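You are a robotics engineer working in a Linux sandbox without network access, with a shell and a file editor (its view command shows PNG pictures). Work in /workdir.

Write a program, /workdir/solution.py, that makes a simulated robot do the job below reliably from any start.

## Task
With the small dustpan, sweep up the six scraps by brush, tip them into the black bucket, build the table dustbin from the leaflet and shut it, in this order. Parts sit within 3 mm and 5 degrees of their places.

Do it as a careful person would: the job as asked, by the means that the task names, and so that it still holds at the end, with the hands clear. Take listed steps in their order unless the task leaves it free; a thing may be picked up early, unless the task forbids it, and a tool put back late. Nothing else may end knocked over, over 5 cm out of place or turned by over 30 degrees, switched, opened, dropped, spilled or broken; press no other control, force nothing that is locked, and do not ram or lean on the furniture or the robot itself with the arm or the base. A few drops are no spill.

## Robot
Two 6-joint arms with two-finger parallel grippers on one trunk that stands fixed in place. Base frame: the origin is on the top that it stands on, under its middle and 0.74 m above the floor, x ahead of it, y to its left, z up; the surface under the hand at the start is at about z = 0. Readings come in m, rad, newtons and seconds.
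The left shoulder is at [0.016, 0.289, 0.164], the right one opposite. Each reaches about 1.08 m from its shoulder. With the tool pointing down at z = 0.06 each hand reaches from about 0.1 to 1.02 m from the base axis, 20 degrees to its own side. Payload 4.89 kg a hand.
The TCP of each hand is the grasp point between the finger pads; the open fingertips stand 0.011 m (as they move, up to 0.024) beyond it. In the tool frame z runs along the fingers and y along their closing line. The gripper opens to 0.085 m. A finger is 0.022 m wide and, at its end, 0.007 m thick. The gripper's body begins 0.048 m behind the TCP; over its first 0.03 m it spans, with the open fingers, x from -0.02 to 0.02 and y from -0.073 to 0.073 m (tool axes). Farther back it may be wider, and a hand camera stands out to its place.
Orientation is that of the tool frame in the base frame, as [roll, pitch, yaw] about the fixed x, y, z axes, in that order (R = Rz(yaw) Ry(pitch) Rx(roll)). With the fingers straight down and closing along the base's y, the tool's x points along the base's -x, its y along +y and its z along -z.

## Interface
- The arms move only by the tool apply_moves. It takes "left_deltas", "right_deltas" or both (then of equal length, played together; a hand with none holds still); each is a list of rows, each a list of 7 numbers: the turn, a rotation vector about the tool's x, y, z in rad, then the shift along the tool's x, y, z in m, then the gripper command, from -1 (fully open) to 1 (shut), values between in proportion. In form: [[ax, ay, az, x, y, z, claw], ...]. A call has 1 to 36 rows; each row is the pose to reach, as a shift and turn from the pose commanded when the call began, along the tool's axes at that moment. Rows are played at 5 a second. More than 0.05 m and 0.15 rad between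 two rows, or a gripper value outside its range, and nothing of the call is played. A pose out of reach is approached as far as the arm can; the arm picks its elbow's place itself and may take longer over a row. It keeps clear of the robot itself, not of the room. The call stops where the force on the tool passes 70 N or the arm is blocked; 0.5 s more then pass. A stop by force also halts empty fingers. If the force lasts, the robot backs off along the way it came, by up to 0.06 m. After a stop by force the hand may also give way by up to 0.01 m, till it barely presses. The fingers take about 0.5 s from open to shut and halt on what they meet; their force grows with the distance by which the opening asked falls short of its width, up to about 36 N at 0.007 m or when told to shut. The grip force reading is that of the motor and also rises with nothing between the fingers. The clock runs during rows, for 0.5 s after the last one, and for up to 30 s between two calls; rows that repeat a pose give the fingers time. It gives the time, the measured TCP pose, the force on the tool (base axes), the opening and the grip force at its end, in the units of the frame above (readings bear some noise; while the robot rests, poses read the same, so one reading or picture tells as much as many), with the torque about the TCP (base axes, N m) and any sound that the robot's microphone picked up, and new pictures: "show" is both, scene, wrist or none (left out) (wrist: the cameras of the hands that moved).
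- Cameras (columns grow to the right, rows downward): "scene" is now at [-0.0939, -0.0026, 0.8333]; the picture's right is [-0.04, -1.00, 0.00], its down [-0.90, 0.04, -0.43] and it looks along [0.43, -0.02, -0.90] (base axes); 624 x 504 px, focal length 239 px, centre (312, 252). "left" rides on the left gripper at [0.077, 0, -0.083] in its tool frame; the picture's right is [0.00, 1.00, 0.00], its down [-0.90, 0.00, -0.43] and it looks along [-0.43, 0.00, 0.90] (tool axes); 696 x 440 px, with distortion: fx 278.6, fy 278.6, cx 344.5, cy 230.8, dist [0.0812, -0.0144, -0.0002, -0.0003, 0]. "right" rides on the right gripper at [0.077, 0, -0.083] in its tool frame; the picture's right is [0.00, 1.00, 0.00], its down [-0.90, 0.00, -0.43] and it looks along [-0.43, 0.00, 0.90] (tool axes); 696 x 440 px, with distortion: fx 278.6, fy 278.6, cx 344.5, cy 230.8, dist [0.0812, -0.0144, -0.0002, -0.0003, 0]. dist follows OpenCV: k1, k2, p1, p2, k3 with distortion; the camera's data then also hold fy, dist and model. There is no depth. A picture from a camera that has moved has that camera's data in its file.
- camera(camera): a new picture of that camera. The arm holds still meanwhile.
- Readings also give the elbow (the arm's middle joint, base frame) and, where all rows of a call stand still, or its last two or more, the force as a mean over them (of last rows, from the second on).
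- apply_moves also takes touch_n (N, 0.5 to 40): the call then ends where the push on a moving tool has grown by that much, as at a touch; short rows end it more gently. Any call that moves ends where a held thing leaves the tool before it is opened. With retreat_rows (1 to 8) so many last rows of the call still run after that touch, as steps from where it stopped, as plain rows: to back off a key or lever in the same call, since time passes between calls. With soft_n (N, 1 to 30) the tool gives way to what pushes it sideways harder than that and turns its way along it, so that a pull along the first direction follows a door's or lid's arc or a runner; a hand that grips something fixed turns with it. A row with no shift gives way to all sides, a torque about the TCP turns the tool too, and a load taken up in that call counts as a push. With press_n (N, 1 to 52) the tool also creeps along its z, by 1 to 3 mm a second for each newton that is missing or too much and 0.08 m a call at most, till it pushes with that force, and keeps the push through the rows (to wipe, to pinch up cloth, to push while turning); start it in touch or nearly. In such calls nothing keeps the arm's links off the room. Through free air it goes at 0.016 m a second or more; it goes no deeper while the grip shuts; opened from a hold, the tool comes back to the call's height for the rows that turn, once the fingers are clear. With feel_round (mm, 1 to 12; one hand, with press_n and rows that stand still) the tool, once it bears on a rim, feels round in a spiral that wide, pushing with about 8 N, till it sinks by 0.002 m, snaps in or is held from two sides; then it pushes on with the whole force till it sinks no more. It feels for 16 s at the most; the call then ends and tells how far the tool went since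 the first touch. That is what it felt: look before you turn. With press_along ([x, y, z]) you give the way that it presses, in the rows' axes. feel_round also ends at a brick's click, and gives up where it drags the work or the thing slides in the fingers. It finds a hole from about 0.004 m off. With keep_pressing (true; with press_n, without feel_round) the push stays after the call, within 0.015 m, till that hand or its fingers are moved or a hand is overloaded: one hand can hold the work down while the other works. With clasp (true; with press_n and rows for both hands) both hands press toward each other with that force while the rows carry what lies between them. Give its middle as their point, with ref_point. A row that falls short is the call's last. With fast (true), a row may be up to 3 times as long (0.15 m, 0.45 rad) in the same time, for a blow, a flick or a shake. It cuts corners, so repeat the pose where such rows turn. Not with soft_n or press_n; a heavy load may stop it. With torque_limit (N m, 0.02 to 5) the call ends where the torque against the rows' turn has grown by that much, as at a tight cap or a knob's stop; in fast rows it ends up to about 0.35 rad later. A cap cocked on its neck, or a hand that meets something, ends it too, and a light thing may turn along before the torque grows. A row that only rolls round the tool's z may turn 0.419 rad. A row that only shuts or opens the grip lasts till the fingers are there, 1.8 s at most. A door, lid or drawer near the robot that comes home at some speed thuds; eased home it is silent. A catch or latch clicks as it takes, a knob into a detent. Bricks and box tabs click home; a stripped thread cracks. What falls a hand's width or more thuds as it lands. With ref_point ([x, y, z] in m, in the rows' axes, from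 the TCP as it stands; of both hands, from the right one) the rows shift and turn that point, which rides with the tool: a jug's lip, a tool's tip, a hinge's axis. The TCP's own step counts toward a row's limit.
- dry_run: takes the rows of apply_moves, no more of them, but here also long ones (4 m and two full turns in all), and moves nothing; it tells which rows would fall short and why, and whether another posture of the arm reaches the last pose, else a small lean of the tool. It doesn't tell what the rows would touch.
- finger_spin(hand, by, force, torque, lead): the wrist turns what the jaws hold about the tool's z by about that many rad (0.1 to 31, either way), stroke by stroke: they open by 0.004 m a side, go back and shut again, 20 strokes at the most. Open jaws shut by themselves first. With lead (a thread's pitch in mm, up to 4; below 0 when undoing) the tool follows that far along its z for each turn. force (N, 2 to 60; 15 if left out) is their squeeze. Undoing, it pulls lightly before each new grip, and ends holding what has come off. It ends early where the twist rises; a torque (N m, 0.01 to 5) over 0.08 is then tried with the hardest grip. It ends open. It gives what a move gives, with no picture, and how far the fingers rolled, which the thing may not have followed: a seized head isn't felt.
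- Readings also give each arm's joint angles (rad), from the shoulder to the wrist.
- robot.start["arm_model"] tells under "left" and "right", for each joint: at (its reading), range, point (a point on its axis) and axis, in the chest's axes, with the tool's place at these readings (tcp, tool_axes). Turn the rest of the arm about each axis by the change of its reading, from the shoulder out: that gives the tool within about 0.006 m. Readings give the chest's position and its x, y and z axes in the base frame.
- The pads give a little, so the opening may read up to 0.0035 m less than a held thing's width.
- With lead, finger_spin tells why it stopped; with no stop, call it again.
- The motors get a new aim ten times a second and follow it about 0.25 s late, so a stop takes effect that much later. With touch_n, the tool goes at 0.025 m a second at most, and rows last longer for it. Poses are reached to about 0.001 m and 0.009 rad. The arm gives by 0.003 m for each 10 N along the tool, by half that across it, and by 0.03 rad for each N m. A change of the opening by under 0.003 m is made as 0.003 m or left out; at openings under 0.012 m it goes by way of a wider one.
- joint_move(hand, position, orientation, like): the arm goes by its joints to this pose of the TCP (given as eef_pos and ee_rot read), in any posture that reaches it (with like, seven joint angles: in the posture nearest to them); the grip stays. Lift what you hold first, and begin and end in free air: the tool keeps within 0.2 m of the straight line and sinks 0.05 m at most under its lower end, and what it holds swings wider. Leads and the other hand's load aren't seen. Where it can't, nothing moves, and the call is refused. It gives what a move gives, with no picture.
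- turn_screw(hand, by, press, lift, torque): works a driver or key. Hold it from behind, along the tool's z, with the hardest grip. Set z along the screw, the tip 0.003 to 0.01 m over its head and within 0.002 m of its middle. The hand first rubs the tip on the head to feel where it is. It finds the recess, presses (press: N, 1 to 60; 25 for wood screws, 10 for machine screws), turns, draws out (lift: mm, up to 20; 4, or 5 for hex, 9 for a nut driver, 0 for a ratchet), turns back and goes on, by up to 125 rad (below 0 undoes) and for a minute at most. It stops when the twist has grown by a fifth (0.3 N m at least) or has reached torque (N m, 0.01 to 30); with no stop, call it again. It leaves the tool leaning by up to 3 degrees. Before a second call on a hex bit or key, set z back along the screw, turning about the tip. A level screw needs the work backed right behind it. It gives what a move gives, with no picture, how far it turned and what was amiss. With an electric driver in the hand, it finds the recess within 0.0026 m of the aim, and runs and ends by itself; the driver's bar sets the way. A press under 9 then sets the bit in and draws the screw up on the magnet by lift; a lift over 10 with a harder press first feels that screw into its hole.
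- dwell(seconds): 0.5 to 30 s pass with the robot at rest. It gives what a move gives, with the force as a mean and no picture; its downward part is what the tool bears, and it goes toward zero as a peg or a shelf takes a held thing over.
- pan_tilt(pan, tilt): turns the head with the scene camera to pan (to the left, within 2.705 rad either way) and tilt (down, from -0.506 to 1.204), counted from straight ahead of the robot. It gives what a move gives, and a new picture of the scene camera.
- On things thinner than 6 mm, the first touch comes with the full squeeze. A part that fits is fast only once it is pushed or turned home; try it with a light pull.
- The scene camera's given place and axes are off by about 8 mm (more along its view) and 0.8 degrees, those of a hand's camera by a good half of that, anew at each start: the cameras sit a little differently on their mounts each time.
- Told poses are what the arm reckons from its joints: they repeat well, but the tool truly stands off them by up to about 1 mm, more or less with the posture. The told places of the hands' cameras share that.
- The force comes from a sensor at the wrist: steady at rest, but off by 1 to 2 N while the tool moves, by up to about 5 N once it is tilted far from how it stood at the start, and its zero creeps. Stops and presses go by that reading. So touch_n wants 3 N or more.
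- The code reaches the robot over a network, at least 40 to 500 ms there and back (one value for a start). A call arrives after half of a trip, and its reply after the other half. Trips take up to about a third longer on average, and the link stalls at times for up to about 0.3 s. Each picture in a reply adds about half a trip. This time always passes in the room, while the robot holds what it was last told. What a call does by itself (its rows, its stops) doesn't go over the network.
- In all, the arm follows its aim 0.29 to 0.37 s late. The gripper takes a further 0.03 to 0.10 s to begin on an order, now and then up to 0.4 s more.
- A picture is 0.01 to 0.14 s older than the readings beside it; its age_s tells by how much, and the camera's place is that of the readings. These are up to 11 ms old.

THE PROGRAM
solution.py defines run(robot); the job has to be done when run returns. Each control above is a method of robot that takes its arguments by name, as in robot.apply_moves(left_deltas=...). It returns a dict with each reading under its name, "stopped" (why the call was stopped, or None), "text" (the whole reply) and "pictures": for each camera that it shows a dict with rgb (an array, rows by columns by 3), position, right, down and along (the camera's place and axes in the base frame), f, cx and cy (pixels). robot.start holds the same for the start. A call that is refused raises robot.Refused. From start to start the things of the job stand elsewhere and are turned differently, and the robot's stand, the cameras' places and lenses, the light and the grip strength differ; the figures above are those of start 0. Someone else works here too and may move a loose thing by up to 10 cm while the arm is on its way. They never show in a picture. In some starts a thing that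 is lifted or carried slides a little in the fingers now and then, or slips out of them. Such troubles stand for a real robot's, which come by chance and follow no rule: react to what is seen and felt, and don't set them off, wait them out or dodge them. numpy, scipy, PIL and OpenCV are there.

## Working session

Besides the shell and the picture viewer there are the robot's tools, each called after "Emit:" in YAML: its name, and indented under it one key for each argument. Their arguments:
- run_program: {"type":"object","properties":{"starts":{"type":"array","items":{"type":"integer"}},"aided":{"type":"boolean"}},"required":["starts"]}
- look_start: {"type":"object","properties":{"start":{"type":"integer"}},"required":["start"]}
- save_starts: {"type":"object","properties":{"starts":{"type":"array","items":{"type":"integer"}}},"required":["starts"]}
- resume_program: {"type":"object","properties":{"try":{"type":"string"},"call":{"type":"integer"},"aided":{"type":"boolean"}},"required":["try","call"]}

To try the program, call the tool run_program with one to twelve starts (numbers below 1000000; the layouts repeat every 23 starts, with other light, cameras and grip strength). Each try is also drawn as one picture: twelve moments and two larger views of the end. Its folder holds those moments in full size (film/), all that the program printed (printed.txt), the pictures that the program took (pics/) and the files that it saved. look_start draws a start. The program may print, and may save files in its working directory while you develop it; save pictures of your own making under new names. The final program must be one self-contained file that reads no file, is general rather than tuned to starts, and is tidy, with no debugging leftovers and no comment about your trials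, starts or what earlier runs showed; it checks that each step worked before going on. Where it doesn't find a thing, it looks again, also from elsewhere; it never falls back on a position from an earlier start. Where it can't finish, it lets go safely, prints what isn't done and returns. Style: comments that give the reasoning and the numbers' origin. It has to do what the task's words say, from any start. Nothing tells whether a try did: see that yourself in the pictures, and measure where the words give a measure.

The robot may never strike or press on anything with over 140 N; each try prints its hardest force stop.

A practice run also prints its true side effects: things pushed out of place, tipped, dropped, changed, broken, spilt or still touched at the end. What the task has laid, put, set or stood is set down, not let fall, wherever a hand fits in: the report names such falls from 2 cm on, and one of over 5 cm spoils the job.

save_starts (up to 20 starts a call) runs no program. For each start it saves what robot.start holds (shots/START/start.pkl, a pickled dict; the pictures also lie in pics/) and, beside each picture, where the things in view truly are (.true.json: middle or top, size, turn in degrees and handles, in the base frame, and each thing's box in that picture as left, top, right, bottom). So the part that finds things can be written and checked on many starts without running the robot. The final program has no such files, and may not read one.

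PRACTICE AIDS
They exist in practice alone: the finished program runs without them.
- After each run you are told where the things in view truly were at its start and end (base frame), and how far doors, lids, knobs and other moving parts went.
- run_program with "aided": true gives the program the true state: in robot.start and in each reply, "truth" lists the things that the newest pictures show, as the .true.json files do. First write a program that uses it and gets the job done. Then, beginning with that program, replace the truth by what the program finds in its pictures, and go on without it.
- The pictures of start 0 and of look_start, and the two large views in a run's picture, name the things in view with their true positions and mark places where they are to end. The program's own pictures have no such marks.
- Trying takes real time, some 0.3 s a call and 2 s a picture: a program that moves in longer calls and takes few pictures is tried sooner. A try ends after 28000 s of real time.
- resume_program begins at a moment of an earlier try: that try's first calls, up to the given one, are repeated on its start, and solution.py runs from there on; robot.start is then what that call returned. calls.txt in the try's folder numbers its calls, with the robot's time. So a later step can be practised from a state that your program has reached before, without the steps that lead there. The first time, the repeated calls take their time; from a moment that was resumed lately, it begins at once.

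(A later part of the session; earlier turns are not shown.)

```bash
cd /workdir && cat src/10_geometry.py src/20_body.py src/30_rig.py
```

```text
import collections
import contextlib
import functools
import itertools
import math
import re

import cv2
import numpy as np
from scipy import fft, ndimage, optimize
from scipy.spatial.transform import Rotation

HANDS = ("left", "right")
OTHER = {"left": "right", "right": "left"}
MM = 0.001
DEG = math.pi / 180
FLIPS = (0, math.pi)
RANDOM = np.random.default_rng(0)


class Trouble(Exception):
    """A step did not work out; the text says what was seen or felt."""


class NoWay(Trouble):
    """No motion was found for a step, and none was begun."""


class Stuck(Exception):
    """Trying again would not help."""


# ---------------------------------------------------------------------------------------
# Geometry. A pose is a 4 x 4 matrix; lengths are in metres and angles in radians.
# ---------------------------------------------------------------------------------------

def shift(x=0.0, y=0.0, z=0.0):
    pose = np.eye(4)
    pose[:3, 3] = x, y, z
    return pose


def turn(x=0.0, y=0.0, z=0.0):
    """The turn with this rotation vector."""
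    pose = np.eye(4)
    pose[:3, :3] = cv2.Rodrigues(np.array([x, y, z], float))[0]
    return pose


def flat(x, y, yaw, z=0.0):
    return shift(x, y, z) @ turn(z=yaw)


def nudge(six):
    """A small motion, given as a shift and a rotation vector."""
    return shift(*six[:3]) @ turn(*six[3:])


def inverse(pose):
    return np.linalg.inv(pose)


def apply(pose, points):
    return np.asarray(points) @ pose[:3, :3].T + pose[:3, 3]


def rotvec(pose):
    return Rotation.from_matrix(pose[..., :3, :3]).as_rotvec()


def yaw_of(pose):
    return math.atan2(pose[1, 0] - pose[0, 1], pose[0, 0] + pose[1, 1])


def tilt_of(pose):
    return math.acos(np.clip(pose[2, 2], -1, 1))


def wrap(angle, period=2 * math.pi):
    return (angle + period / 2) % period - period / 2


def apart(a, b):
    """The distance and the angle between two poses."""
    return np.linalg.norm(a[:3, 3] - b[:3, 3]), np.linalg.norm(rotvec(inverse(a) @ b))


def line(a, b, step=0.02, angle_step=0.1):
    """Poses on the straight way from a (left out) to b."""
    distance, angle = apart(a, b)
    count = max(1, math.ceil(max(distance / step, angle / angle_step) - 1e-9))
    part = np.arange(1, count + 1)[:, None] / count
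    poses = np.tile(np.eye(4), (count, 1, 1))
    poses[:, :3, :3] = a[:3, :3] @ Rotation.from_rotvec(part * rotvec(inverse(a) @ b)).as_matrix()
    poses[:, :3, 3] = a[:3, 3] + part * (b[:3, 3] - a[:3, 3])
    return poses


def raised(pose, height):
    """The pose, lifted to this height if it is lower."""
    return shift(z=max(height - pose[2, 3], 0)) @ pose


def lines(poses, step=0.02, angle_step=0.1):
    return np.concatenate([line(a, b, step, angle_step) for a, b in zip(poses, poses[1:])])


def dot(a, b):
    return (a * b).sum(-1)


def norm(a):
    return np.sqrt(dot(a, a))


DOWN = np.diag([-1.0, 1.0, -1.0, 1.0])   # fingers down, closing along y, camera toward -x


# ---------------------------------------------------------------------------------------
# The robot's body. The link lengths are those of robot.start["arm_model"]; the left arm is
# the mirror image of the right one. The robot keeps clear only of itself, so the arms are
# modelled as chains of balls to keep them off the room and the things.
# ---------------------------------------------------------------------------------------

MIRROR = {"left": np.array([1.0, -1.0, 1.0]), "right": np.ones(3)}
SHOULDER = np.array([0.06, -0.42, 0.1638])
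UPPER_ARM, FOREARM, SIDE_STEP, WRIST_LINK, HAND_LENGTH = 0.425, 0.392, 0.134, 0.1, 0.242
# Joint ranges less a reserve. The elbow is stopped by the upper arm at 2.78 rad, and both it
# and the fifth joint are kept off their stretched positions, where the arm is hard to steer.
JOINT_LOW = np.array([-2.9, -1.55, 0.45, -1.05, 0.35, -2.98])
JOINT_HIGH = np.array([2.9, 1.85, 2.75, 4.65, 2.79, 2.98])
FULL_GAP = 0.085
UP = np.array([0.0, 0.0, 1.0])


def tip_reach(gap):
    """How far the fingertips stand beyond the TCP. The fingers swing on 57 mm links, from
    11 mm when open to 24 mm when shut."""
    return np.sqrt(0.0571 ** 2 - (gap / 2 - 0.0049) ** 2) - 0.0325


def joints(hand, poses):
    """Joint angles for tool poses (elbow up), and how far each lies inside the ranges."""
    x, z = poses[:, :3, 0] * MIRROR[hand], poses[:, :3, 2] * MIRROR[hand]
    wrist = poses[:, :3, 3] * MIRROR[hand] - HAND_LENGTH * z - SHOULDER
    radius = np.maximum(np.hypot(wrist[:, 0], wrist[:, 1]), SIDE_STEP)
    q1 = np.arctan2(wrist[:, 1], wrist[:, 0]) - np.arcsin(SIDE_STEP / radius)
    ahead = np.stack([np.cos(q1), np.sin(q1), 0 * q1], 1)
    inward = np.cross(UP, ahead)
    link = np.cross(z, inward)
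    q5 = np.arctan2(norm(link), dot(z, inward))
    link /= norm(link)[:, None] + 1e-12
    out, high = dot(wrist - WRIST_LINK * link, ahead), (wrist - WRIST_LINK * link)[:, 2]
    cosine = (out ** 2 + high ** 2 - UPPER_ARM ** 2 - FOREARM ** 2) / (2 * UPPER_ARM * FOREARM)
    q3 = np.arccos(np.clip(cosine, -1, 1))
    q2 = np.arctan2(out, high) - np.arctan2(FOREARM * np.sin(q3), UPPER_ARM + FOREARM * np.cos(q3))
    q4 = q2 + q3 + np.arctan2(link[:, 2], dot(link, ahead))
    q6 = np.arctan2(-dot(x, np.cross(z, link)), -dot(x, link))
    angles = np.stack([q1, q2, q3, q4, q5, q6], 1)
    reserve = np.minimum(angles - JOINT_LOW, JOINT_HIGH - angles).min(1)
    return angles, np.minimum(reserve, 10 * (radius - SIDE_STEP - 0.015))


def arm_balls(hand, poses, angles):
    """Centres (pose, ball, xyz) and radii of the balls round the arm's links, base first."""
    q1, q2, q3 = angles[:, :1], angles[:, 1:2], angles[:, 2:3]
    ahead = np.concatenate([np.cos(q1), np.sin(q1), 0 * q1], 1)
    inward = np.cross(UP, ahead)
    shoulder = SHOULDER + 0 * ahead
    elbow = shoulder + UPPER_ARM * (np.sin(q2) * ahead + np.cos(q2) * UP)
    joint4 = elbow + FOREARM * (np.sin(q2 + q3) * ahead + np.cos(q2 + q3) * UP)
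    z = poses[:, :3, 2] * MIRROR[hand]
    wrist = poses[:, :3, 3] * MIRROR[hand] - HAND_LENGTH * z
    links = ((shoulder - 0.15 * UP, shoulder + 0.02 * UP, 0.064, 4),
             (shoulder + 0.05 * inward, shoulder + 0.158 * inward, 0.06, 5),
             (shoulder + 0.138 * inward, elbow + 0.138 * inward, 0.053, 11),
             (elbow + 0.02 * inward, elbow + 0.147 * inward, 0.058, 4),
             (elbow + 0.007 * inward, joint4 + 0.007 * inward, 0.042, 10),
             (joint4 - 0.013 * inward, joint4 + 0.127 * inward, 0.043, 4),
             (joint4 + SIDE_STEP * inward, wrist, 0.043, 3),
             (wrist - 0.02 * z, wrist + 0.13 * z, 0.043, 6))
    centres = [a[:, None] + (b - a)[:, None] * np.linspace(0, 1, n)[:, None] for a, b, _, n in links]
    radii = np.concatenate([np.full(n, radius) for _, _, radius, n in links])
    return np.concatenate(centres, 1) * MIRROR[hand], radii


def finger_balls(side):
    """Rows as in HAND for one finger: its pad, 22 mm wide and 7 mm thick, and the links behind
    the pad, which bulge outward."""
    pad = [(x, 0.0035, 1, -back, 1, 0.0038) for back in (0.0035, 0.009, 0.015) for x in (-0.008, -0.003, 0.003, 0.008)]
    links = [(0.0055, 0.006, 1, -0.024, 1, 0.006), (0.0055, 0.007, 1, -0.034, 1, 0.007), (0.010, 0.009, 1, -0.046, 1, 0.009),
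             (0.007, 0.023, 1, -0.052, 1, 0.009), (0.007, 0.043, 0.4, -0.062, 0.5, 0.012), (0.007, 0.054, 0, -0.102, 1.5, 0.014)]
    return np.concatenate([pad, links, np.array(links) * (-1, 1, 1, 1, 1, 1)]) * (1, side, side, 1, 1, 1)


# Balls round the gripper's body, its camera and its fingers, in the tool frame. A row holds x,
# y and its growth with half the gap, z and its growth with the fingertips' reach, and the radius.
HAND = np.concatenate([[(0, 0, 0, -0.098, 0, 0.036), (0, 0.026, 0, -0.088, 0, 0.024), (0, -0.026, 0, -0.088, 0, 0.024),
                        (0.077, 0, 0, -0.095, 0, 0.026), (0.05, 0, 0, -0.112, 0, 0.022)], finger_balls(-1), finger_balls(1)])
NO_LOAD = np.zeros((0, 3))


def hand_balls(gaps):
    """The centres (gap, ball, xyz) of the hand's balls in the tool frame."""
    gaps = np.reshape(gaps, (-1, 1))
    return np.stack([HAND[:, 0] + 0 * gaps, HAND[:, 1] + HAND[:, 2] * gaps / 2, HAND[:, 3] + HAND[:, 4] * tip_reach(gaps)], -1)


def carried(poses, points):
    """Where points of the tool frame are (pose, point, xyz) at these poses."""
    return points @ poses[:, :3, :3].transpose(0, 2, 1) + poses[:, None, :3, 3]


def figure(hand, poses, gaps, load=NO_LOAD):
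    """An arm with its hand and the points of its load, as balls (pose, ball, x y z radius)."""
    arm, radii = arm_balls(hand, poses, joints(hand, poses)[0])
    centres = np.concatenate([arm, carried(poses, hand_balls(gaps)), carried(poses, load)], 1)
    radii = np.concatenate([radii, HAND[:, 5], np.zeros(len(load))])
    return np.dstack([centres, np.broadcast_to(radii, centres.shape[:2])]).astype("f4")


# The parts of a figure.
COLUMN, LOWER_ARM, FOREARM_BALLS, WRIST_BALLS = slice(0, 4), slice(0, 20), slice(24, 31), slice(38, 47)
ARM_BALLS, HAND_BALLS, LOAD_BALLS = slice(4, 47), slice(47, 47 + len(HAND)), slice(47 + len(HAND), None)
# The camera mast: its foot at the origin, and the pole 0.1 m behind that.
MAST = np.array([(0, 0, 0.01, 0.052), (0, 0, 0.05, 0.05), (-0.05, 0, 0.07, 0.035)]
                + [(-0.1, 0, z, 0.028) for z in np.arange(0.08, 0.85, 0.04)], "f4")
# The space round the mast, up to the chest and along the pole, from which the robot keeps its hands.
TRUNK = np.concatenate([[(-0.03, 0, z, 0.05) for z in (0.07, 0.115, 0.16)], MAST[3:] + (0, 0, 0, 0.047)]).astype("f4")


def from_feet(points):
    """How far points lie, seen from above, from the feet of the arms and of the mast."""
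    feet = ((0.06, 0.42, 0.076), (0.06, -0.42, 0.076), (0, 0, 0.052))
    return np.min([norm(points[..., :2] - (x, y)) - radius for x, y, radius in feet], 0)


def ball_gaps(a, b):
    """For each pose the least gap between two sets of balls; either may be the same for all poses."""
    p, q = a[..., :3], b[..., :3]
    square = dot(p, p)[..., :, None] + dot(q, q)[..., None, :] - 2 * p @ np.swapaxes(q, -1, -2)
    return (np.sqrt(np.maximum(square, 0)) - a[..., :, None, 3] - b[..., None, :, 3]).min((-1, -2), initial=1.0)


def swing(hand, a, b, winding=0):
    """Poses from a (left out) to b, along which the base joint turns one way only, so that
    the low shoulder sweeps no farther than it does at the ends. The tool turns about the
    vertical (winding adds full turns to that), which keeps a level load level."""
    ends = np.stack([a, b])
    q1 = joints(hand, ends)[0][:, 0]
    wrist = (ends[:, :3, 3] - HAND_LENGTH * ends[:, :3, 2]) * MIRROR[hand] - SHOULDER
    out = np.sqrt(np.maximum(dot(wrist[:, :2], wrist[:, :2]) - SIDE_STEP ** 2, 0))
    yaw = yaw_of(b @ inverse(a)) + 2 * math.pi * winding
    lean = rotvec(inverse(a) @ turn(z=-yaw) @ b)
    way = math.hypot(np.ptp(q1) * (out.max() + 0.1), norm(wrist[1] - wrist[0])) + HAND_LENGTH * norm(lean)
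    count = max(2, math.ceil(max(way / 0.02, math.hypot(yaw, norm(lean)) / 0.05)))
    part = np.arange(1, count + 1) / count
    q, r, high = (v[0] + part * (v[1] - v[0]) for v in (q1, out, wrist[:, 2]))
    centre = np.stack([r * np.cos(q) - SIDE_STEP * np.sin(q), r * np.sin(q) + SIDE_STEP * np.cos(q), high], 1)
    poses = np.tile(np.eye(4), (count, 1, 1))
    poses[:, :3, :3] = (Rotation.from_rotvec(part[:, None] * yaw * UP).as_matrix() @ a[:3, :3]
                        @ Rotation.from_rotvec(part[:, None] * lean).as_matrix())
    poses[:, :3, 3] = (centre + SHOULDER) * MIRROR[hand] + HAND_LENGTH * poses[:, :3, 2]
    poses[-1] = b
    return poses


# ---------------------------------------------------------------------------------------
# Driving the robot.
# ---------------------------------------------------------------------------------------

class Rig:
    """Moves the hands to poses in the base frame. Rows count from the pose commanded last,
    which is not told; the measured pose stands in for it, so that errors do not add up."""

    def __init__(self, robot):
        self.robot, self.reading = robot, robot.start
        self.claw = {hand: -1.0 for hand in HANDS}
        self.load = {hand: None for hand in HANDS}      # the thing that a hand holds
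        self.hold = {hand: None for hand in HANDS}      # its pose in the tool frame
        self.heard = ""

    def pose(self, hand):
        pose = shift(*self.reading[hand + "_eef_pos"])
        pose[:3, :3] = Rotation.from_euler("xyz", self.reading[hand + "_ee_rot"]).as_matrix()
        return pose

    def gap(self, hand):
        return min(max(self.reading[hand + "_finger_gap"], 0.0), FULL_GAP)

    def rows(self, hand, steps):
        return np.column_stack([rotvec(steps), steps[:, :3, 3], np.full(len(steps), self.claw[hand])])

    def refused(self, hand, path):
        """The first pose of a path at which the robot would stop, to keep clear of itself; or None."""
        poses = path[np.unique(np.linspace(0, len(path) - 1, 36).round().astype(int))]
        rows = self.rows(hand, inverse(self.pose(hand)) @ poses)
        # A dry run takes turns as they are written, so they must count on beyond half a turn.
        for before, row in itertools.pairwise(rows):
            if norm(row[:3] - before[:3]) > math.pi:
                row[:3] *= 1 - 2 * math.pi / norm(row[:3])
        try:
            found = re.search(r"row (\d+): the arm would meet", self.robot.dry_run(**{hand + "_deltas": rows.tolist()})["text"])
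        except self.robot.Refused:      # too long a path to be judged
            return None
        return poses[int(found[1]) - 1] if found else None

    def send(self, steps, **options):
        """One call, with the steps that each hand is to make. Returns why it stopped, or None."""
        options.update({hand + "_deltas": self.rows(hand, poses).tolist() for hand, poses in steps.items()})
        try:
            self.reading = self.robot.apply_moves(**options)
        except self.robot.Refused as refusal:
            raise Trouble(f"a move was refused: {refusal}") from refusal
        self.heard += " " + (self.reading.get("heard") or "")
        for hand, thing in self.load.items():
            if thing:
                thing.put(self.pose(hand) @ self.hold[hand])
        return self.reading["stopped"]

    def play(self, hand, poses, **options):
        """Plays one row a pose. Returns whether that ended at a touch which was felt for."""
        start = self.pose(hand)
        for first in range(0, len(poses), 36):
            rows = np.array(poses[first:first + 36])
            stopped = self.send({hand: inverse(start) @ rows}, **options)
            if stopped and "as much as was asked" in stopped:
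                return True
            if stopped:
                raise Trouble(f"the {hand} hand {stopped}")
            # Poses are reached to 0.009 rad, which skews the far end of a long call by some mm.
            distance, angle = apart(self.pose(hand), rows[-1])
            if distance > 0.012 or angle > 0.05:
                raise Trouble(f"the {hand} hand fell {distance:.3f} m and {angle:.2f} rad short")
            start = rows[-1]
        return False

    def follow(self, hand, path, pace=1.0):
        """Runs along a path at this share of the top speed (a row may be 0.05 m and 0.15 rad),
        with a soft start and stop. The last pose is repeated, since the arm lags by 0.37 s."""
        path = np.concatenate([self.pose(hand)[None], path])
        steps = inverse(path[:-1]) @ path[1:]
        cost = np.maximum(norm(steps[:, :3, 3]) / 0.047, norm(rotvec(steps)) / 0.14) / pace
        clock = np.concatenate([[0], np.cumsum(cost + 1e-9)])
        count = math.ceil(clock[-1]) + (2 if clock[-1] > 1.5 else 0)
        speed = np.minimum(1, np.minimum(np.arange(1, count + 1), np.arange(count, 0, -1)) / 2.5)
        rows = []
        for at in np.cumsum(speed) / speed.sum() * clock[-1]:
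            i = min(np.searchsorted(clock, at, side="right") - 1, len(steps) - 1)
            part = (at - clock[i]) / (clock[i + 1] - clock[i])
            rows.append(path[i] @ nudge(part * np.concatenate([steps[i, :3, 3], rotvec(steps[i])])))
        self.play(hand, rows + rows[-1:])

    def glide(self, hand, goal, pace=0.4):
        self.follow(hand, line(self.pose(hand), goal), pace)

    def feel(self, hand, goal, step=0.004, force=4.0):
        """Goes straight toward a pose and tells whether it touched something on the way. A stop
        comes 0.25 s late, so the last 5 mm, where a touch is likeliest, go in rows of 1 mm."""
        start = self.pose(hand)
        way = goal[:3, 3] - start[:3, 3]
        near = shift(*-way * min(0.005 / (norm(way) + 1e-9), 1)) @ goal
        return self.play(hand, np.concatenate([line(start, near, step), line(near, goal, MM)]), touch_n=force)

    def grip(self, hand, gap):
        """Asks for this opening, 0 being the hardest grip, and returns the one reached."""
        claw = float(np.clip(1 - 2 * gap / FULL_GAP, -1, 1))
        if claw != self.claw[hand]:
            self.claw[hand] = claw
            self.send({hand: np.tile(np.eye(4), (3, 1, 1))})
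        return self.gap(hand)
```

```bash
cd /workdir && cat src/40_shapes.py src/41_parts.py src/50_sight.py
```

```text
# ---------------------------------------------------------------------------------------
# Shapes. One model of each thing serves both to keep clear of it and to find it in pictures.
# ---------------------------------------------------------------------------------------

class Prism:
    """A prism over a rounded rectangle, given in mm; with a wall it is a tube, and with a taper
    its foot is set in by that much. Its role is "solid", "plain" (a solid whose edges are given
    apart) or "recess" (only its upper rim counts)."""

    def __init__(self, wide, deep, low, high, x=0, y=0, corner=0, wall=0, taper=0, frame=np.eye(4), role="solid"):
        self.frame = frame @ shift(x * MM, y * MM, (low + high) / 2 * MM)
        self.half = np.array([wide, deep, high - low]) * MM / 2
        self.corner, self.wall, self.taper, self.role = corner * MM, wall * MM, taper * MM, role

    def outline(self, inset, step):
        """Points round the section, and the outward normals there."""
        radius, (a, b) = max(self.corner - inset, 0), self.half[:2] - inset
        points, normals = [], []
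        for quarter in range(4):
            c, s = math.cos(quarter * math.pi / 2), math.sin(quarter * math.pi / 2)
            side = spread(2 * (b - radius), step) * 2 * (b - radius) - (b - radius)
            arc = spread(radius * math.pi / 2, step) * math.pi / 2
            normal = np.array([(1, 0)] * len(side) + [(math.cos(t), math.sin(t)) for t in arc]).reshape(-1, 2)
            centre = np.array([(a - radius, t) for t in side] + [(a - radius, b - radius)] * len(arc)).reshape(-1, 2)
            spin = np.array([[c, s, 0], [-s, c, 0]])
            points.append((centre + radius * normal) @ spin)
            normals.append(normal @ spin)
            a, b = b, a
        return np.concatenate(points), np.concatenate(normals)

    def skin(self, step):
        """Points on the sides, with the corners among them."""
        rings = []
        for z in np.linspace(-1, 1, 2 + int(self.half[2] / 0.015)):
            inset = self.taper * (1 - z) / 2
            reach = self.half[:2] - inset - (1 - math.sqrt(0.5)) * max(self.corner - inset, 0)
            corners = [(x * reach[0], y * reach[1], 0) for x in (-1, 1) for y in (-1, 1)]
            rings.append(np.concatenate([self.outline(inset, step)[0], corners]) + z * self.half[2] * UP)
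        return apply(self.frame, np.concatenate(rings))

    def edges(self, step):
        """Rows of a point, the edge's direction, a point that must be in free air for the
        edge to exist, and a normal if the edge is only the outline of a rounded corner."""
        rows = []
        for inset, out in ((0, 1), (self.wall, -1))[:2 if self.wall else 1]:
            for end in (1,) if self.role == "recess" else (1, -1):
                points, normals = self.outline(inset + self.taper * (end < 0), step)
                rim = points + end * self.half[2] * UP
                free = rim + (MM * UP if self.role == "recess" else 0.7 * MM * out * normals - 0.3 * MM * end * UP)
                rows.append(np.hstack([rim, np.cross(UP, normals), free, 0 * rim]))
        rounded = self.corner > 2 * MM
        for angle in np.arange(4, 360, 8) * DEG if rounded else np.arange(45, 360, 90) * DEG:
            normal = np.array([math.cos(angle), math.sin(angle), 0])
            top = np.sign(normal) * (self.half - self.corner) + self.corner * normal + self.half[2] * UP
            rise = 2 * self.half[2] * UP + self.taper * normal
            facing = rounded * np.cross(np.cross(UP, normal), rise) / norm(rise)
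            for part in spread(2 * self.half[2], step) if self.role != "recess" else ():
                point = top - part * rise
                rows.append(np.concatenate([point, rise / norm(rise), point + 0.7 * MM * normal, facing])[None])
        rows = np.concatenate(rows).reshape(-1, 4, 3) @ self.frame[:3, :3].T
        rows[:, ::2] += self.frame[:3, 3]
        return rows


def spread(length, step):
    """Even fractions along a length, about a step apart."""
    count = round(length / step)
    return (np.arange(count) + 0.5) / max(count, 1)


class Shape:
    """A union of prisms. Strokes are further edges, as lists of corner points in mm."""

    def __init__(self, prisms, strokes=(), step=0.004):
        solids = [prism for prism in prisms if prism.role != "recess"]
        into = inverse(np.array([prism.frame for prism in solids]))
        self.axes = into[:, :3, :3].transpose(2, 1, 0).reshape(3, -1).astype("f4")
        self.origins = into[:, :3, 3].T.astype("f4")
        self.half = np.array([prism.half for prism in solids], "f4").T
        self.corner = np.array([prism.corner for prism in solids], "f4")
        self.wall = np.array([prism.wall or 9.0 for prism in solids], "f4")
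        self.slope = np.array([prism.taper / prism.half[2] / 2 for prism in solids], "f4")
        self.footprints = [prism.skin(min(2 * step, 0.012)) for prism in solids]
        rows = [prism.edges(step) for prism in prisms if prism.role != "plain"]
        for stroke in strokes:
            for a, b in itertools.pairwise(np.array(stroke, float) * MM):
                rows += [[(a + t * (b - a), (b - a) / norm(b - a), UP, 0 * UP)] for t in spread(norm(b - a), step)]
        rows = np.concatenate(rows) if rows else np.zeros((0, 4, 3))
        self.points, self.tangents, _, self.normals = rows[self.distance(rows[:, 2]) > 0].transpose(1, 0, 2)
        self.skin = np.concatenate(self.footprints)
        both = np.concatenate([self.skin, self.points])
        self.low, self.high = both.min(0), both.max(0)
        self.middle = (self.low + self.high) / 2
        self.radius = norm(both - self.middle).max() + 0.003

    def distance(self, points):
        """Signed distance of points, given in the shape's frame."""
        local = (points.astype("f4") @ self.axes).reshape(len(points), 3, len(self.wall)) + self.origins
        x, y, z = (np.abs(local) - self.half).transpose(1, 0, 2)
        inset = self.slope * np.clip(self.half[2] - local[:, 2], 0, 2 * self.half[2])
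        across = outside(x + self.corner, y + self.corner) - self.corner + inset
        return outside(np.maximum(across, -self.wall - across), z).min(1)


def outside(a, b):
    """Signed distance from the corner a <= 0, b <= 0."""
    return np.sqrt(np.maximum(a, 0) ** 2 + np.maximum(b, 0) ** 2) + np.minimum(np.maximum(a, b), 0)


def mirrored(stroke):
    return [stroke, [(-x, y, z) for x, y, z in stroke]]


# The parts, measured in close pictures. Each has its origin in the middle of its foot.
POCKET = 38.25      # from the plinth's middle to that of a roll's pocket, in mm
PLINTH = Shape([Prism(130, 110, 0, 12, corner=22), Prism(120, 100, 12, 22, corner=17, wall=4, taper=-1),
                Prism(112, 80, 12, 20.5, role="recess"), Prism(30, 30, 12, 20.5, corner=15, role="recess"),
                Prism(49, 80, 12, 20.5, role="plain")]
               + [prism for side in (-1, 1) for prism in (
                   Prism(27.5, 62, 12, 20.5, x=side * POCKET, role="recess"),
                   Prism(112, 9, 12, 20.5, y=side * 35.5, role="plain"), Prism(4, 80, 12, 20.5, x=side * 54, role="plain"))])
LYING = shift(z=0.0127) @ turn(x=math.pi / 2)
ROLL = Shape([Prism(25.6, 25.6, -half, half, corner=12.8, frame=LYING) for half in (30, 12.1)], step=0.002)     # with its band
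POD = Shape([Prism(28, 28, 0.5, 23.4, corner=14, taper=0.5)], step=0.002)
SHELL = Shape([Prism(130, 110, 0, 138, corner=22, wall=3), Prism(137, 117, 124, 128, corner=25, wall=4),
               Prism(126, 106, 30, 34, corner=20, wall=12)], step=0.006)
BUCKET = Shape([Prism(118, 98, 0, 114, corner=17, wall=3, taper=5), Prism(106, 86, 0, 3, corner=10, role="plain"),
                Prism(104, 84, 0, 3, corner=9, role="recess")], step=0.006)
HOOP = Shape([Prism(128.5, 108.5, 0, 12, corner=22, wall=4.2)])
# The collar's hinge is on its +y side. The tenons are named after the clips that go on them,
# as the leaflet's view from the front has them; a clip's +x points away from the bin.
TENONS = {"hook": flat(-0.084, 0, math.pi), "comb": flat(0.084, 0, 0), "label": flat(0, -0.076, -math.pi / 2)}
COLLAR = Shape([Prism(138, 118, 0, 26, corner=25, wall=3), Prism(134, 114, 26, 30, corner=23, wall=13, taper=-2)]
               + [Prism(26, 35, 2, 5, x=-4, frame=frame) for frame in TENONS.values()]
               + [Prism(3.5, 16, 5, 20.5, taper=-1, frame=frame) for frame in TENONS.values()]
               + [Prism(12, 8, 30, 36, x=x, y=54, role="plain") for x in (-36, 36)])
HINGE = shift(0, 0.054, 0.032)
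LID_OPEN = 95.5 * DEG
LID = Shape([Prism(124, 101, -2, 1, y=-52.5, corner=18), Prism(36, 18, -2, 1, y=-112)], step=0.006)
CLIP = [Prism(14, 30, 0, 22), Prism(8.5, 20, -1, 0, frame=turn(x=math.pi), role="recess")]     # with its slot
COMB = Shape(CLIP + [Prism(15, 2.8, 13.5, 21.5, x=14.5, y=y) for y in np.linspace(-13.5, 13.5, 6)], step=0.002)
HOOK = Shape(CLIP + [Prism(17, 5, 13.5, 17, x=15.5, y=y) for y in (-11, 11)]
             + [Prism(4, 5, 17, 24, x=22, y=y) for y in (-11, 11)], step=0.002)
LABEL = Shape(CLIP + [Prism(2.6, 42, 2, 22, x=8.3)], [[(-7, -15, 16.5), (-7, 15, 16.5)]], step=0.002)
# The dustpan's origin is the middle of its lip, and its handle points along +y.
SLOPE = shift(0, 0.055, 0.034) @ turn(x=math.atan2(28, 52))
PAN = Shape([Prism(110, 81, 0, 3, y=60.5, role="plain"), Prism(110, 3, 0, 40, y=99.5, role="plain"),
             Prism(110, 20, -0.5, 0, y=10.5, frame=turn(x=0.14), role="plain"), Prism(17.5, 68, 25.5, 38, y=135, corner=2)]
            + [prism for x in (-53.5, 53.5) for prism in (
                Prism(3, 46, 0, 35, x=x, y=78, role="plain"), Prism(3, 27, 0, 20, x=x, y=42, role="plain"),
                Prism(3, 57, -6, 0, x=x, y=-28.5, frame=SLOPE, role="plain"))],
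            mirrored([(0, 0, 0), (55, 0, 0), (55, 101, 0), (0, 101, 0)])
            + mirrored([(55, 3, 6), (55, 55, 34), (55, 101, 40), (0, 101, 40)])
            + mirrored([(52, 3, 6), (52, 55, 34), (52, 98, 40), (0, 98, 40)])
            + mirrored([(0, 20, 3), (52, 20, 3), (52, 98, 3), (0, 98, 3)])
            + mirrored([(55, 101, 0), (55, 101, 40)]))
BRUSH = Shape([Prism(84, 33.5, 31, 51.5, corner=4), Prism(77, 28, 0, 31, taper=1)], step=0.003)
SCRAP = Shape([Prism(22, 22, 0, 13, corner=11)])
# The table has walls 20 mm behind its far and left edges.
TABLE = Shape([Prism(800, 1300, -20, 0, role="recess"), Prism(200, 1600, 0, 1000, x=515, role="plain"),
               Prism(1200, 200, 0, 1000, y=765, role="plain")], step=0.012)
# The leaflet stands like a tent, with its printed side toward -x.
LEAFLET = Shape([Prism(20, 420, -280, 0, x=side * -10, frame=shift(z=0.265) @ turn(y=-side * 0.345), role="plain")
                 for side in (-1, 1)] + [Prism(204, 440, -3, -2, role="plain")],
                [[(-96, -210, 0), (-96, 210, 0), (0, 210, 265), (0, -210, 265), (-96, -210, 0)]], step=0.008)


def gripper_shape(gap):
    """What the hand's own camera sees of the fingers: the pads and the links behind them."""
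    tip, face = tip_reach(gap) / MM, gap / 2 / MM
    return Shape([Prism(wide, deep, tip - back, tip - front, y=side * (face + off + deep / 2), role="plain")
                  for side in (-1, 1) for wide, deep, back, front, off in
                  ((23, 8.5, 39, -0.5, -0.3), (18, 12, 45, 4, 4), (30, 22, 70, 30, 3), (42, 50, 100, 42, 6))])


# ---------------------------------------------------------------------------------------
# Things and pictures.
# ---------------------------------------------------------------------------------------

class Thing:
    """A shape at a pose. Riders are the things that move with it."""

    def __init__(self, name, shape, pose=None):
        self.name, self.shape, self.pose = name, shape, pose
        self.riders = []
        self.loose = name in KINDS      # it lies about and may be moved, by the robot or by someone else

    def group(self):
        return [self] + [thing for rider in self.riders for thing in rider.group()]

    def move(self, motion):
        for thing in self.group():
            thing.pose = motion @ thing.pose

    def put(self, pose):
        if self.pose is None:
            self.pose = np.eye(4)
        self.move(pose @ inverse(self.pose))

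    def middle(self):
        return apply(self.pose, self.shape.middle)

    def lowest(self):
        return apply(self.pose, self.shape.skin)[:, 2].min()

    def twin(self, pose=None):
        """A copy without riders, which stays where it is put."""
        return Thing(self.name, self.shape, (self.pose if pose is None else pose).copy())

    def points(self):
        """Points about 10 mm apart all over the thing and its riders."""
        points = np.concatenate([apply(thing.pose, thing.shape.skin) for thing in self.group()])
        own = apply(inverse(self.pose), points)
        return points[np.unique(np.rint(own / 0.008), axis=0, return_index=True)[1]]

    def distance(self, points):
        return self.shape.distance(apply(inverse(self.pose), points))

    def room(self, points):
        """How far points lie, seen from above, from the box round the thing."""
        corners = apply(self.pose, self.shape.skin)[:, :2] @ turn(z=yaw_of(self.pose))[:2, :2]
        middle, half = (corners.max(0) + corners.min(0)) / 2, np.ptp(corners, axis=0) / 2
        return outside(*np.moveaxis(np.abs(points[..., :2] @ turn(z=yaw_of(self.pose))[:2, :2] - middle) - half, -1, 0))


def distance_to(things, points, within):
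    """Distance of points (..., xyz) from the nearest thing, exact up to the given distance."""
    flat_points = points.reshape(-1, 3)
    least = np.full(len(flat_points), within, "f4")
    for thing in things:
        local = (flat_points - thing.pose[:3, 3]) @ thing.pose[:3, :3]
        near = np.flatnonzero(((local > thing.shape.low - within) & (local < thing.shape.high + within)).all(1))
        if len(near):
            least[near] = np.minimum(least[near], thing.shape.distance(local[near]))
    return least.reshape(points.shape[:-1])


def hidden(points, eye, things):
    """Which of the points the things hide from an eye; found by stepping along the rays."""
    length = norm(eye - points)
    rays = (eye - points) / length[:, None]
    result = np.zeros(len(points), bool)
    for thing in things:
        along = dot(thing.middle() - points, rays)
        chord = np.sqrt(np.maximum(thing.shape.radius ** 2 - dot(thing.middle() - points, thing.middle() - points) + along ** 2, 0))
        at, end = np.maximum(along - chord, 1.2 * MM), np.minimum(along + chord, length)
        start, way = apply(inverse(thing.pose), points), rays @ thing.pose[:3, :3]
        for count in range(30):
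            live = np.flatnonzero((at < end) & ~result)
            if not len(live):
                break
            gap = thing.shape.distance(start[live] + at[live, None] * way[live])
            result[live] = gap < -0.05 * MM
            at[live] += np.maximum(gap, min(0.6 + 0.3 * count, 2.5) * MM)
    return result


def shaded(points, eye, balls):
    """Which of the points the balls (x, y, z, radius) hide from an eye."""
    length, centres = norm(points - eye)[:, None], balls[:, :3] - eye
    along = (points - eye) @ centres.T / length
    return ((dot(centres, centres) - along ** 2 < balls[:, 3] ** 2) & (along > 0) & (along < length)).any(1)


class View:
    """A picture with its camera (x right, y down, z along), the fingers in front of it and the
    balls (x, y, z, radius) round the rest of the robot."""

    def __init__(self, picture, camera, fingers, body):
        self.rgb, self.camera, self.fingers, self.body = picture["rgb"], camera, [fingers], body
        self.lens = np.array([[picture["f"], 0, picture["cx"]], [0, picture.get("fy", picture["f"]), picture["cy"]], [0, 0, 1]])
        self.bend = np.array(picture.get("dist", [0.0] * 5), float)

    def tones(self):
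        """Brightness and two colour axes as logarithms, so that shade changes only the first."""
        red, green, blue = cv2.split(np.log(cv2.GaussianBlur(self.rgb.astype("f4"), (0, 0), 0.7) + 12))
        return cv2.merge([(red + 2 * green + blue) / 4, red - green, (red + green) / 2 - blue])

    def free(self):
        """The pixels that the fingers leave free, with 8 px to spare."""
        coarse = np.stack(np.meshgrid(*(np.arange(2, size, 4) for size in self.rgb.shape[1::-1])), -1)
        far = apply(self.camera, 0.25 * self.rays(coarse))
        covered = hidden(far, self.camera[:3, 3], self.fingers).reshape(coarse.shape[:2]).astype("u1")
        return 1 - cv2.resize(cv2.dilate(covered, np.ones((5, 5))), self.rgb.shape[1::-1])

    def bare(self):
        """The free pixels that show no other part of the robot either."""
        coarse = np.stack(np.meshgrid(*(np.arange(2, size, 4) for size in self.rgb.shape[1::-1])), -1)
        covered = shaded(apply(self.camera, self.rays(coarse)), self.camera[:3, 3], self.body + (0, 0, 0, 0.012))
        return self.free * (1 - cv2.resize(covered.reshape(coarse.shape[:2]).astype("u1"), self.rgb.shape[1::-1]))

    def table_tint(self):
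        """Most of what lies before the robot at table height is bare table."""
        pixels = self.pixels(np.mgrid[0:0.6:0.01, -0.62:0.62:0.01, 0:1].T.reshape(-1, 3))
        columns, rows = pixels[self.inside(pixels)].astype(int).T
        return np.median(self.tones[rows, columns, 1:][self.bare[rows, columns] > 0], 0)

    def pixels(self, points):
        """Where points show; those behind the camera get a place far outside the picture."""
        x, y, z = np.moveaxis((points - self.camera[:3, 3]) @ self.camera[:3, :3], -1, 0)
        x, y = x / np.maximum(z, 1e-4), y / np.maximum(z, 1e-4)
        k1, k2, p1, p2 = self.bend[:4]
        r2 = np.minimum(x * x + y * y, 3)
        gain = 1 + k1 * r2 + k2 * r2 * r2
        bent = np.stack([x * gain + 2 * p1 * x * y + p2 * (r2 + 2 * x * x), y * gain + p1 * (r2 + 2 * y * y) + 2 * p2 * x * y], -1)
        return np.where(z[..., None] > 0.01, bent * np.diag(self.lens)[:2] + self.lens[:2, 2], -1e4)

    def inside(self, pixels, border=4):
        return ((pixels > border) & (pixels < np.array(self.rgb.shape[1::-1]) - 1 - border)).all(-1)

    def rays(self, pixels):
        """Unit directions, in the camera's frame, through these pixels."""
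        plane = cv2.undistortPoints(np.asarray(pixels, float).reshape(-1, 1, 2), self.lens, self.bend)[:, 0]
        rays = np.column_stack([plane, np.ones(len(plane))])
        return rays / norm(rays)[:, None]

    def edges(self, group, others):
        """The points and directions of the group's edges that this view can see."""
        eye, points, tangents = self.camera[:3, 3], [], []
        for thing in group:
            point, normal = apply(thing.pose, thing.shape.points), thing.shape.normals @ thing.pose[:3, :3].T
            tangent = thing.shape.tangents @ thing.pose[:3, :3].T
            across = np.cross(tangent, eye - point)
            # A rounded corner makes an edge only where the ray grazes it (its lines are 8 degrees apart).
            keep = np.abs(dot(normal, eye - point)) < math.sin(4 * DEG) * norm(across)
            keep &= self.inside(self.pixels(point)) & (norm(across) > 0.25 * norm(eye - point))
            points.append(point[keep])
            tangents.append(tangent[keep])
        points, tangents = np.concatenate(points), np.concatenate(tangents)
        seen = ~hidden(points, eye, group + [thing for thing in others if thing not in group] + self.fingers)
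        seen &= ~shaded(points, eye, self.body)
        return points[seen], tangents[seen]


def sample(image, pixels, order=cv2.INTER_LINEAR):
    return cv2.remap(image, pixels.astype("f4"), None, order, borderMode=cv2.BORDER_REPLICATE)


PROFILE_STEP = 0.5    # pixels between the samples across an edge
FAINT_EDGE = 0.025    # the change of tone a pixel that counts half: some four times the grain


def edge_profiles(view, points, tangents, frame, reach):
    """For each edge point: the picture's edges across it, as weighted peaks, and how many
    pixels the point goes across its edge with each of the frame's six motions."""
    pixels = view.pixels(points)
    along = view.pixels(points + 1e-4 * tangents) - pixels
    along /= norm(along)[:, None] + 1e-12
    across = along[:, ::-1] * [1, -1]
    slope = np.stack([dot(view.pixels(points + 1e-4 * axis) - pixels, across) / 1e-4 for axis in frame[:3, :3].T], 1)
    levers = np.hstack([slope, np.cross(apply(inverse(frame), points), slope)])
    offsets = np.arange(-reach - 2, reach + 3) * PROFILE_STEP
    spots = pixels[:, None] + offsets[:, None] * across[:, None]
    tones = sum(sample(view.tones, spots + side * along[:, None], cv2.INTER_CUBIC) for side in (-1.2, 0, 1.2)) / 3
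    change = norm(tones[:, 2:] - tones[:, :-2])
    before, here, after = change[:, :-2], change[:, 1:-1], change[:, 2:]
    weights = np.where((here > before) & (here >= after), here ** 2 / (here ** 2 + FAINT_EDGE ** 2), 0)
    places = offsets[2:-2] + PROFILE_STEP * np.clip((after - before) / (2 * (2 * here - before - after) + 1e-9), -0.5, 0.5)
    return weights, places, levers


def best_motion(weights, places, levers, doubt, search):
    """The motion, in units of doubt, that lays the most edge points on edges of the picture:
    first by drawing many and narrowing down on the best, then by least squares."""
    levers, reach, rows = levers * doubt, weights.shape[1] // 2, np.arange(len(weights))
    motion, scatter = np.zeros(6), np.eye(6)
    for _ in range(6 if search else 0):
        blur = np.clip(0.3 * np.sqrt(np.mean(dot(levers @ scatter, levers @ scatter))), 0.6, 3.0)
        bell = -0.5 * (np.arange(-int(4 * blur), int(4 * blur) + 1)[None] * PROFILE_STEP / blur) ** 2
        worth = np.exp(ndimage.grey_dilation(np.log(weights + 1e-3), structure=bell, mode="nearest"))
        worth -= worth.mean(1, keepdims=True)
        worth[:, [0, -1]] = 0
        drawn = motion + RANDOM.standard_normal((400, 6)) @ scatter.T
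        drawn[0] = motion
        some = rows[::1 + len(rows) // 500]
        column = np.clip(np.rint(drawn @ levers[some].T / PROFILE_STEP).astype(int) + reach, 0, 2 * reach)
        order = np.argsort(0.003 * dot(drawn, drawn) - worth[some, column].mean(1))
        motion, elite = drawn[order[0]], drawn[order[:30]] - drawn[order[0]]
        scatter = np.linalg.cholesky(elite.T @ elite / len(elite) + 1e-6 * np.eye(6))
    for blur in (1.0, 0.8, 0.7, 0.6, 0.6):
        misses = places - (levers @ motion)[:, None]
        support = weights * np.exp(-0.5 * (misses / blur) ** 2)
        nearest = support.argmax(1)
        weight, miss = support[rows, nearest], misses[rows, nearest]
        # Neighbouring points err alike, so that ten of them count as one reading good to 0.5 px.
        normal = 0.4 * levers.T @ (weight[:, None] * levers) + np.eye(6)
        motion = motion + np.linalg.solve(normal, 0.4 * levers.T @ (weight * miss) - motion)
    return motion * doubt, weight


def fit(thing, views, others, doubt, frame=None, rounds=3):
    """Moves a thing, with its riders, to where its edges lie on those of the pictures. The doubt
    tells how far off it may be along and about the frame's axes (upright at its middle, if
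    none is given). Returns the share of its visible edges that were met, and their count."""
    frame = shift(*thing.middle()) if frame is None else frame
    doubt, share, count = np.array(doubt, float), 0.0, 0
    for number in range(rounds):
        seen = [(view, *view.edges(thing.group(), others)) for view in views]
        seen = [entry for entry in seen if len(entry[1]) > 5]
        if not seen:
            return 0.0, 0
        nearest = min(norm(view.camera[:3, 3] - points).min() for view, points, _ in seen)
        swing_px = 280 / nearest * (doubt[:3].max() + thing.shape.radius * doubt[3:].max())
        reach = int(np.clip(2 * swing_px, 4, 40) / PROFILE_STEP)
        found = [edge_profiles(view, points, tangents, frame, reach) for view, points, tangents in seen]
        motion, weight = best_motion(*(np.concatenate(part) for part in zip(*found)), doubt, search=number < 2)
        thing.move(frame @ nudge(motion) @ inverse(frame))
        frame = frame @ nudge(motion)
        doubt, share, count = doubt * 0.4, weight.mean(), len(weight)
    return share, count
```

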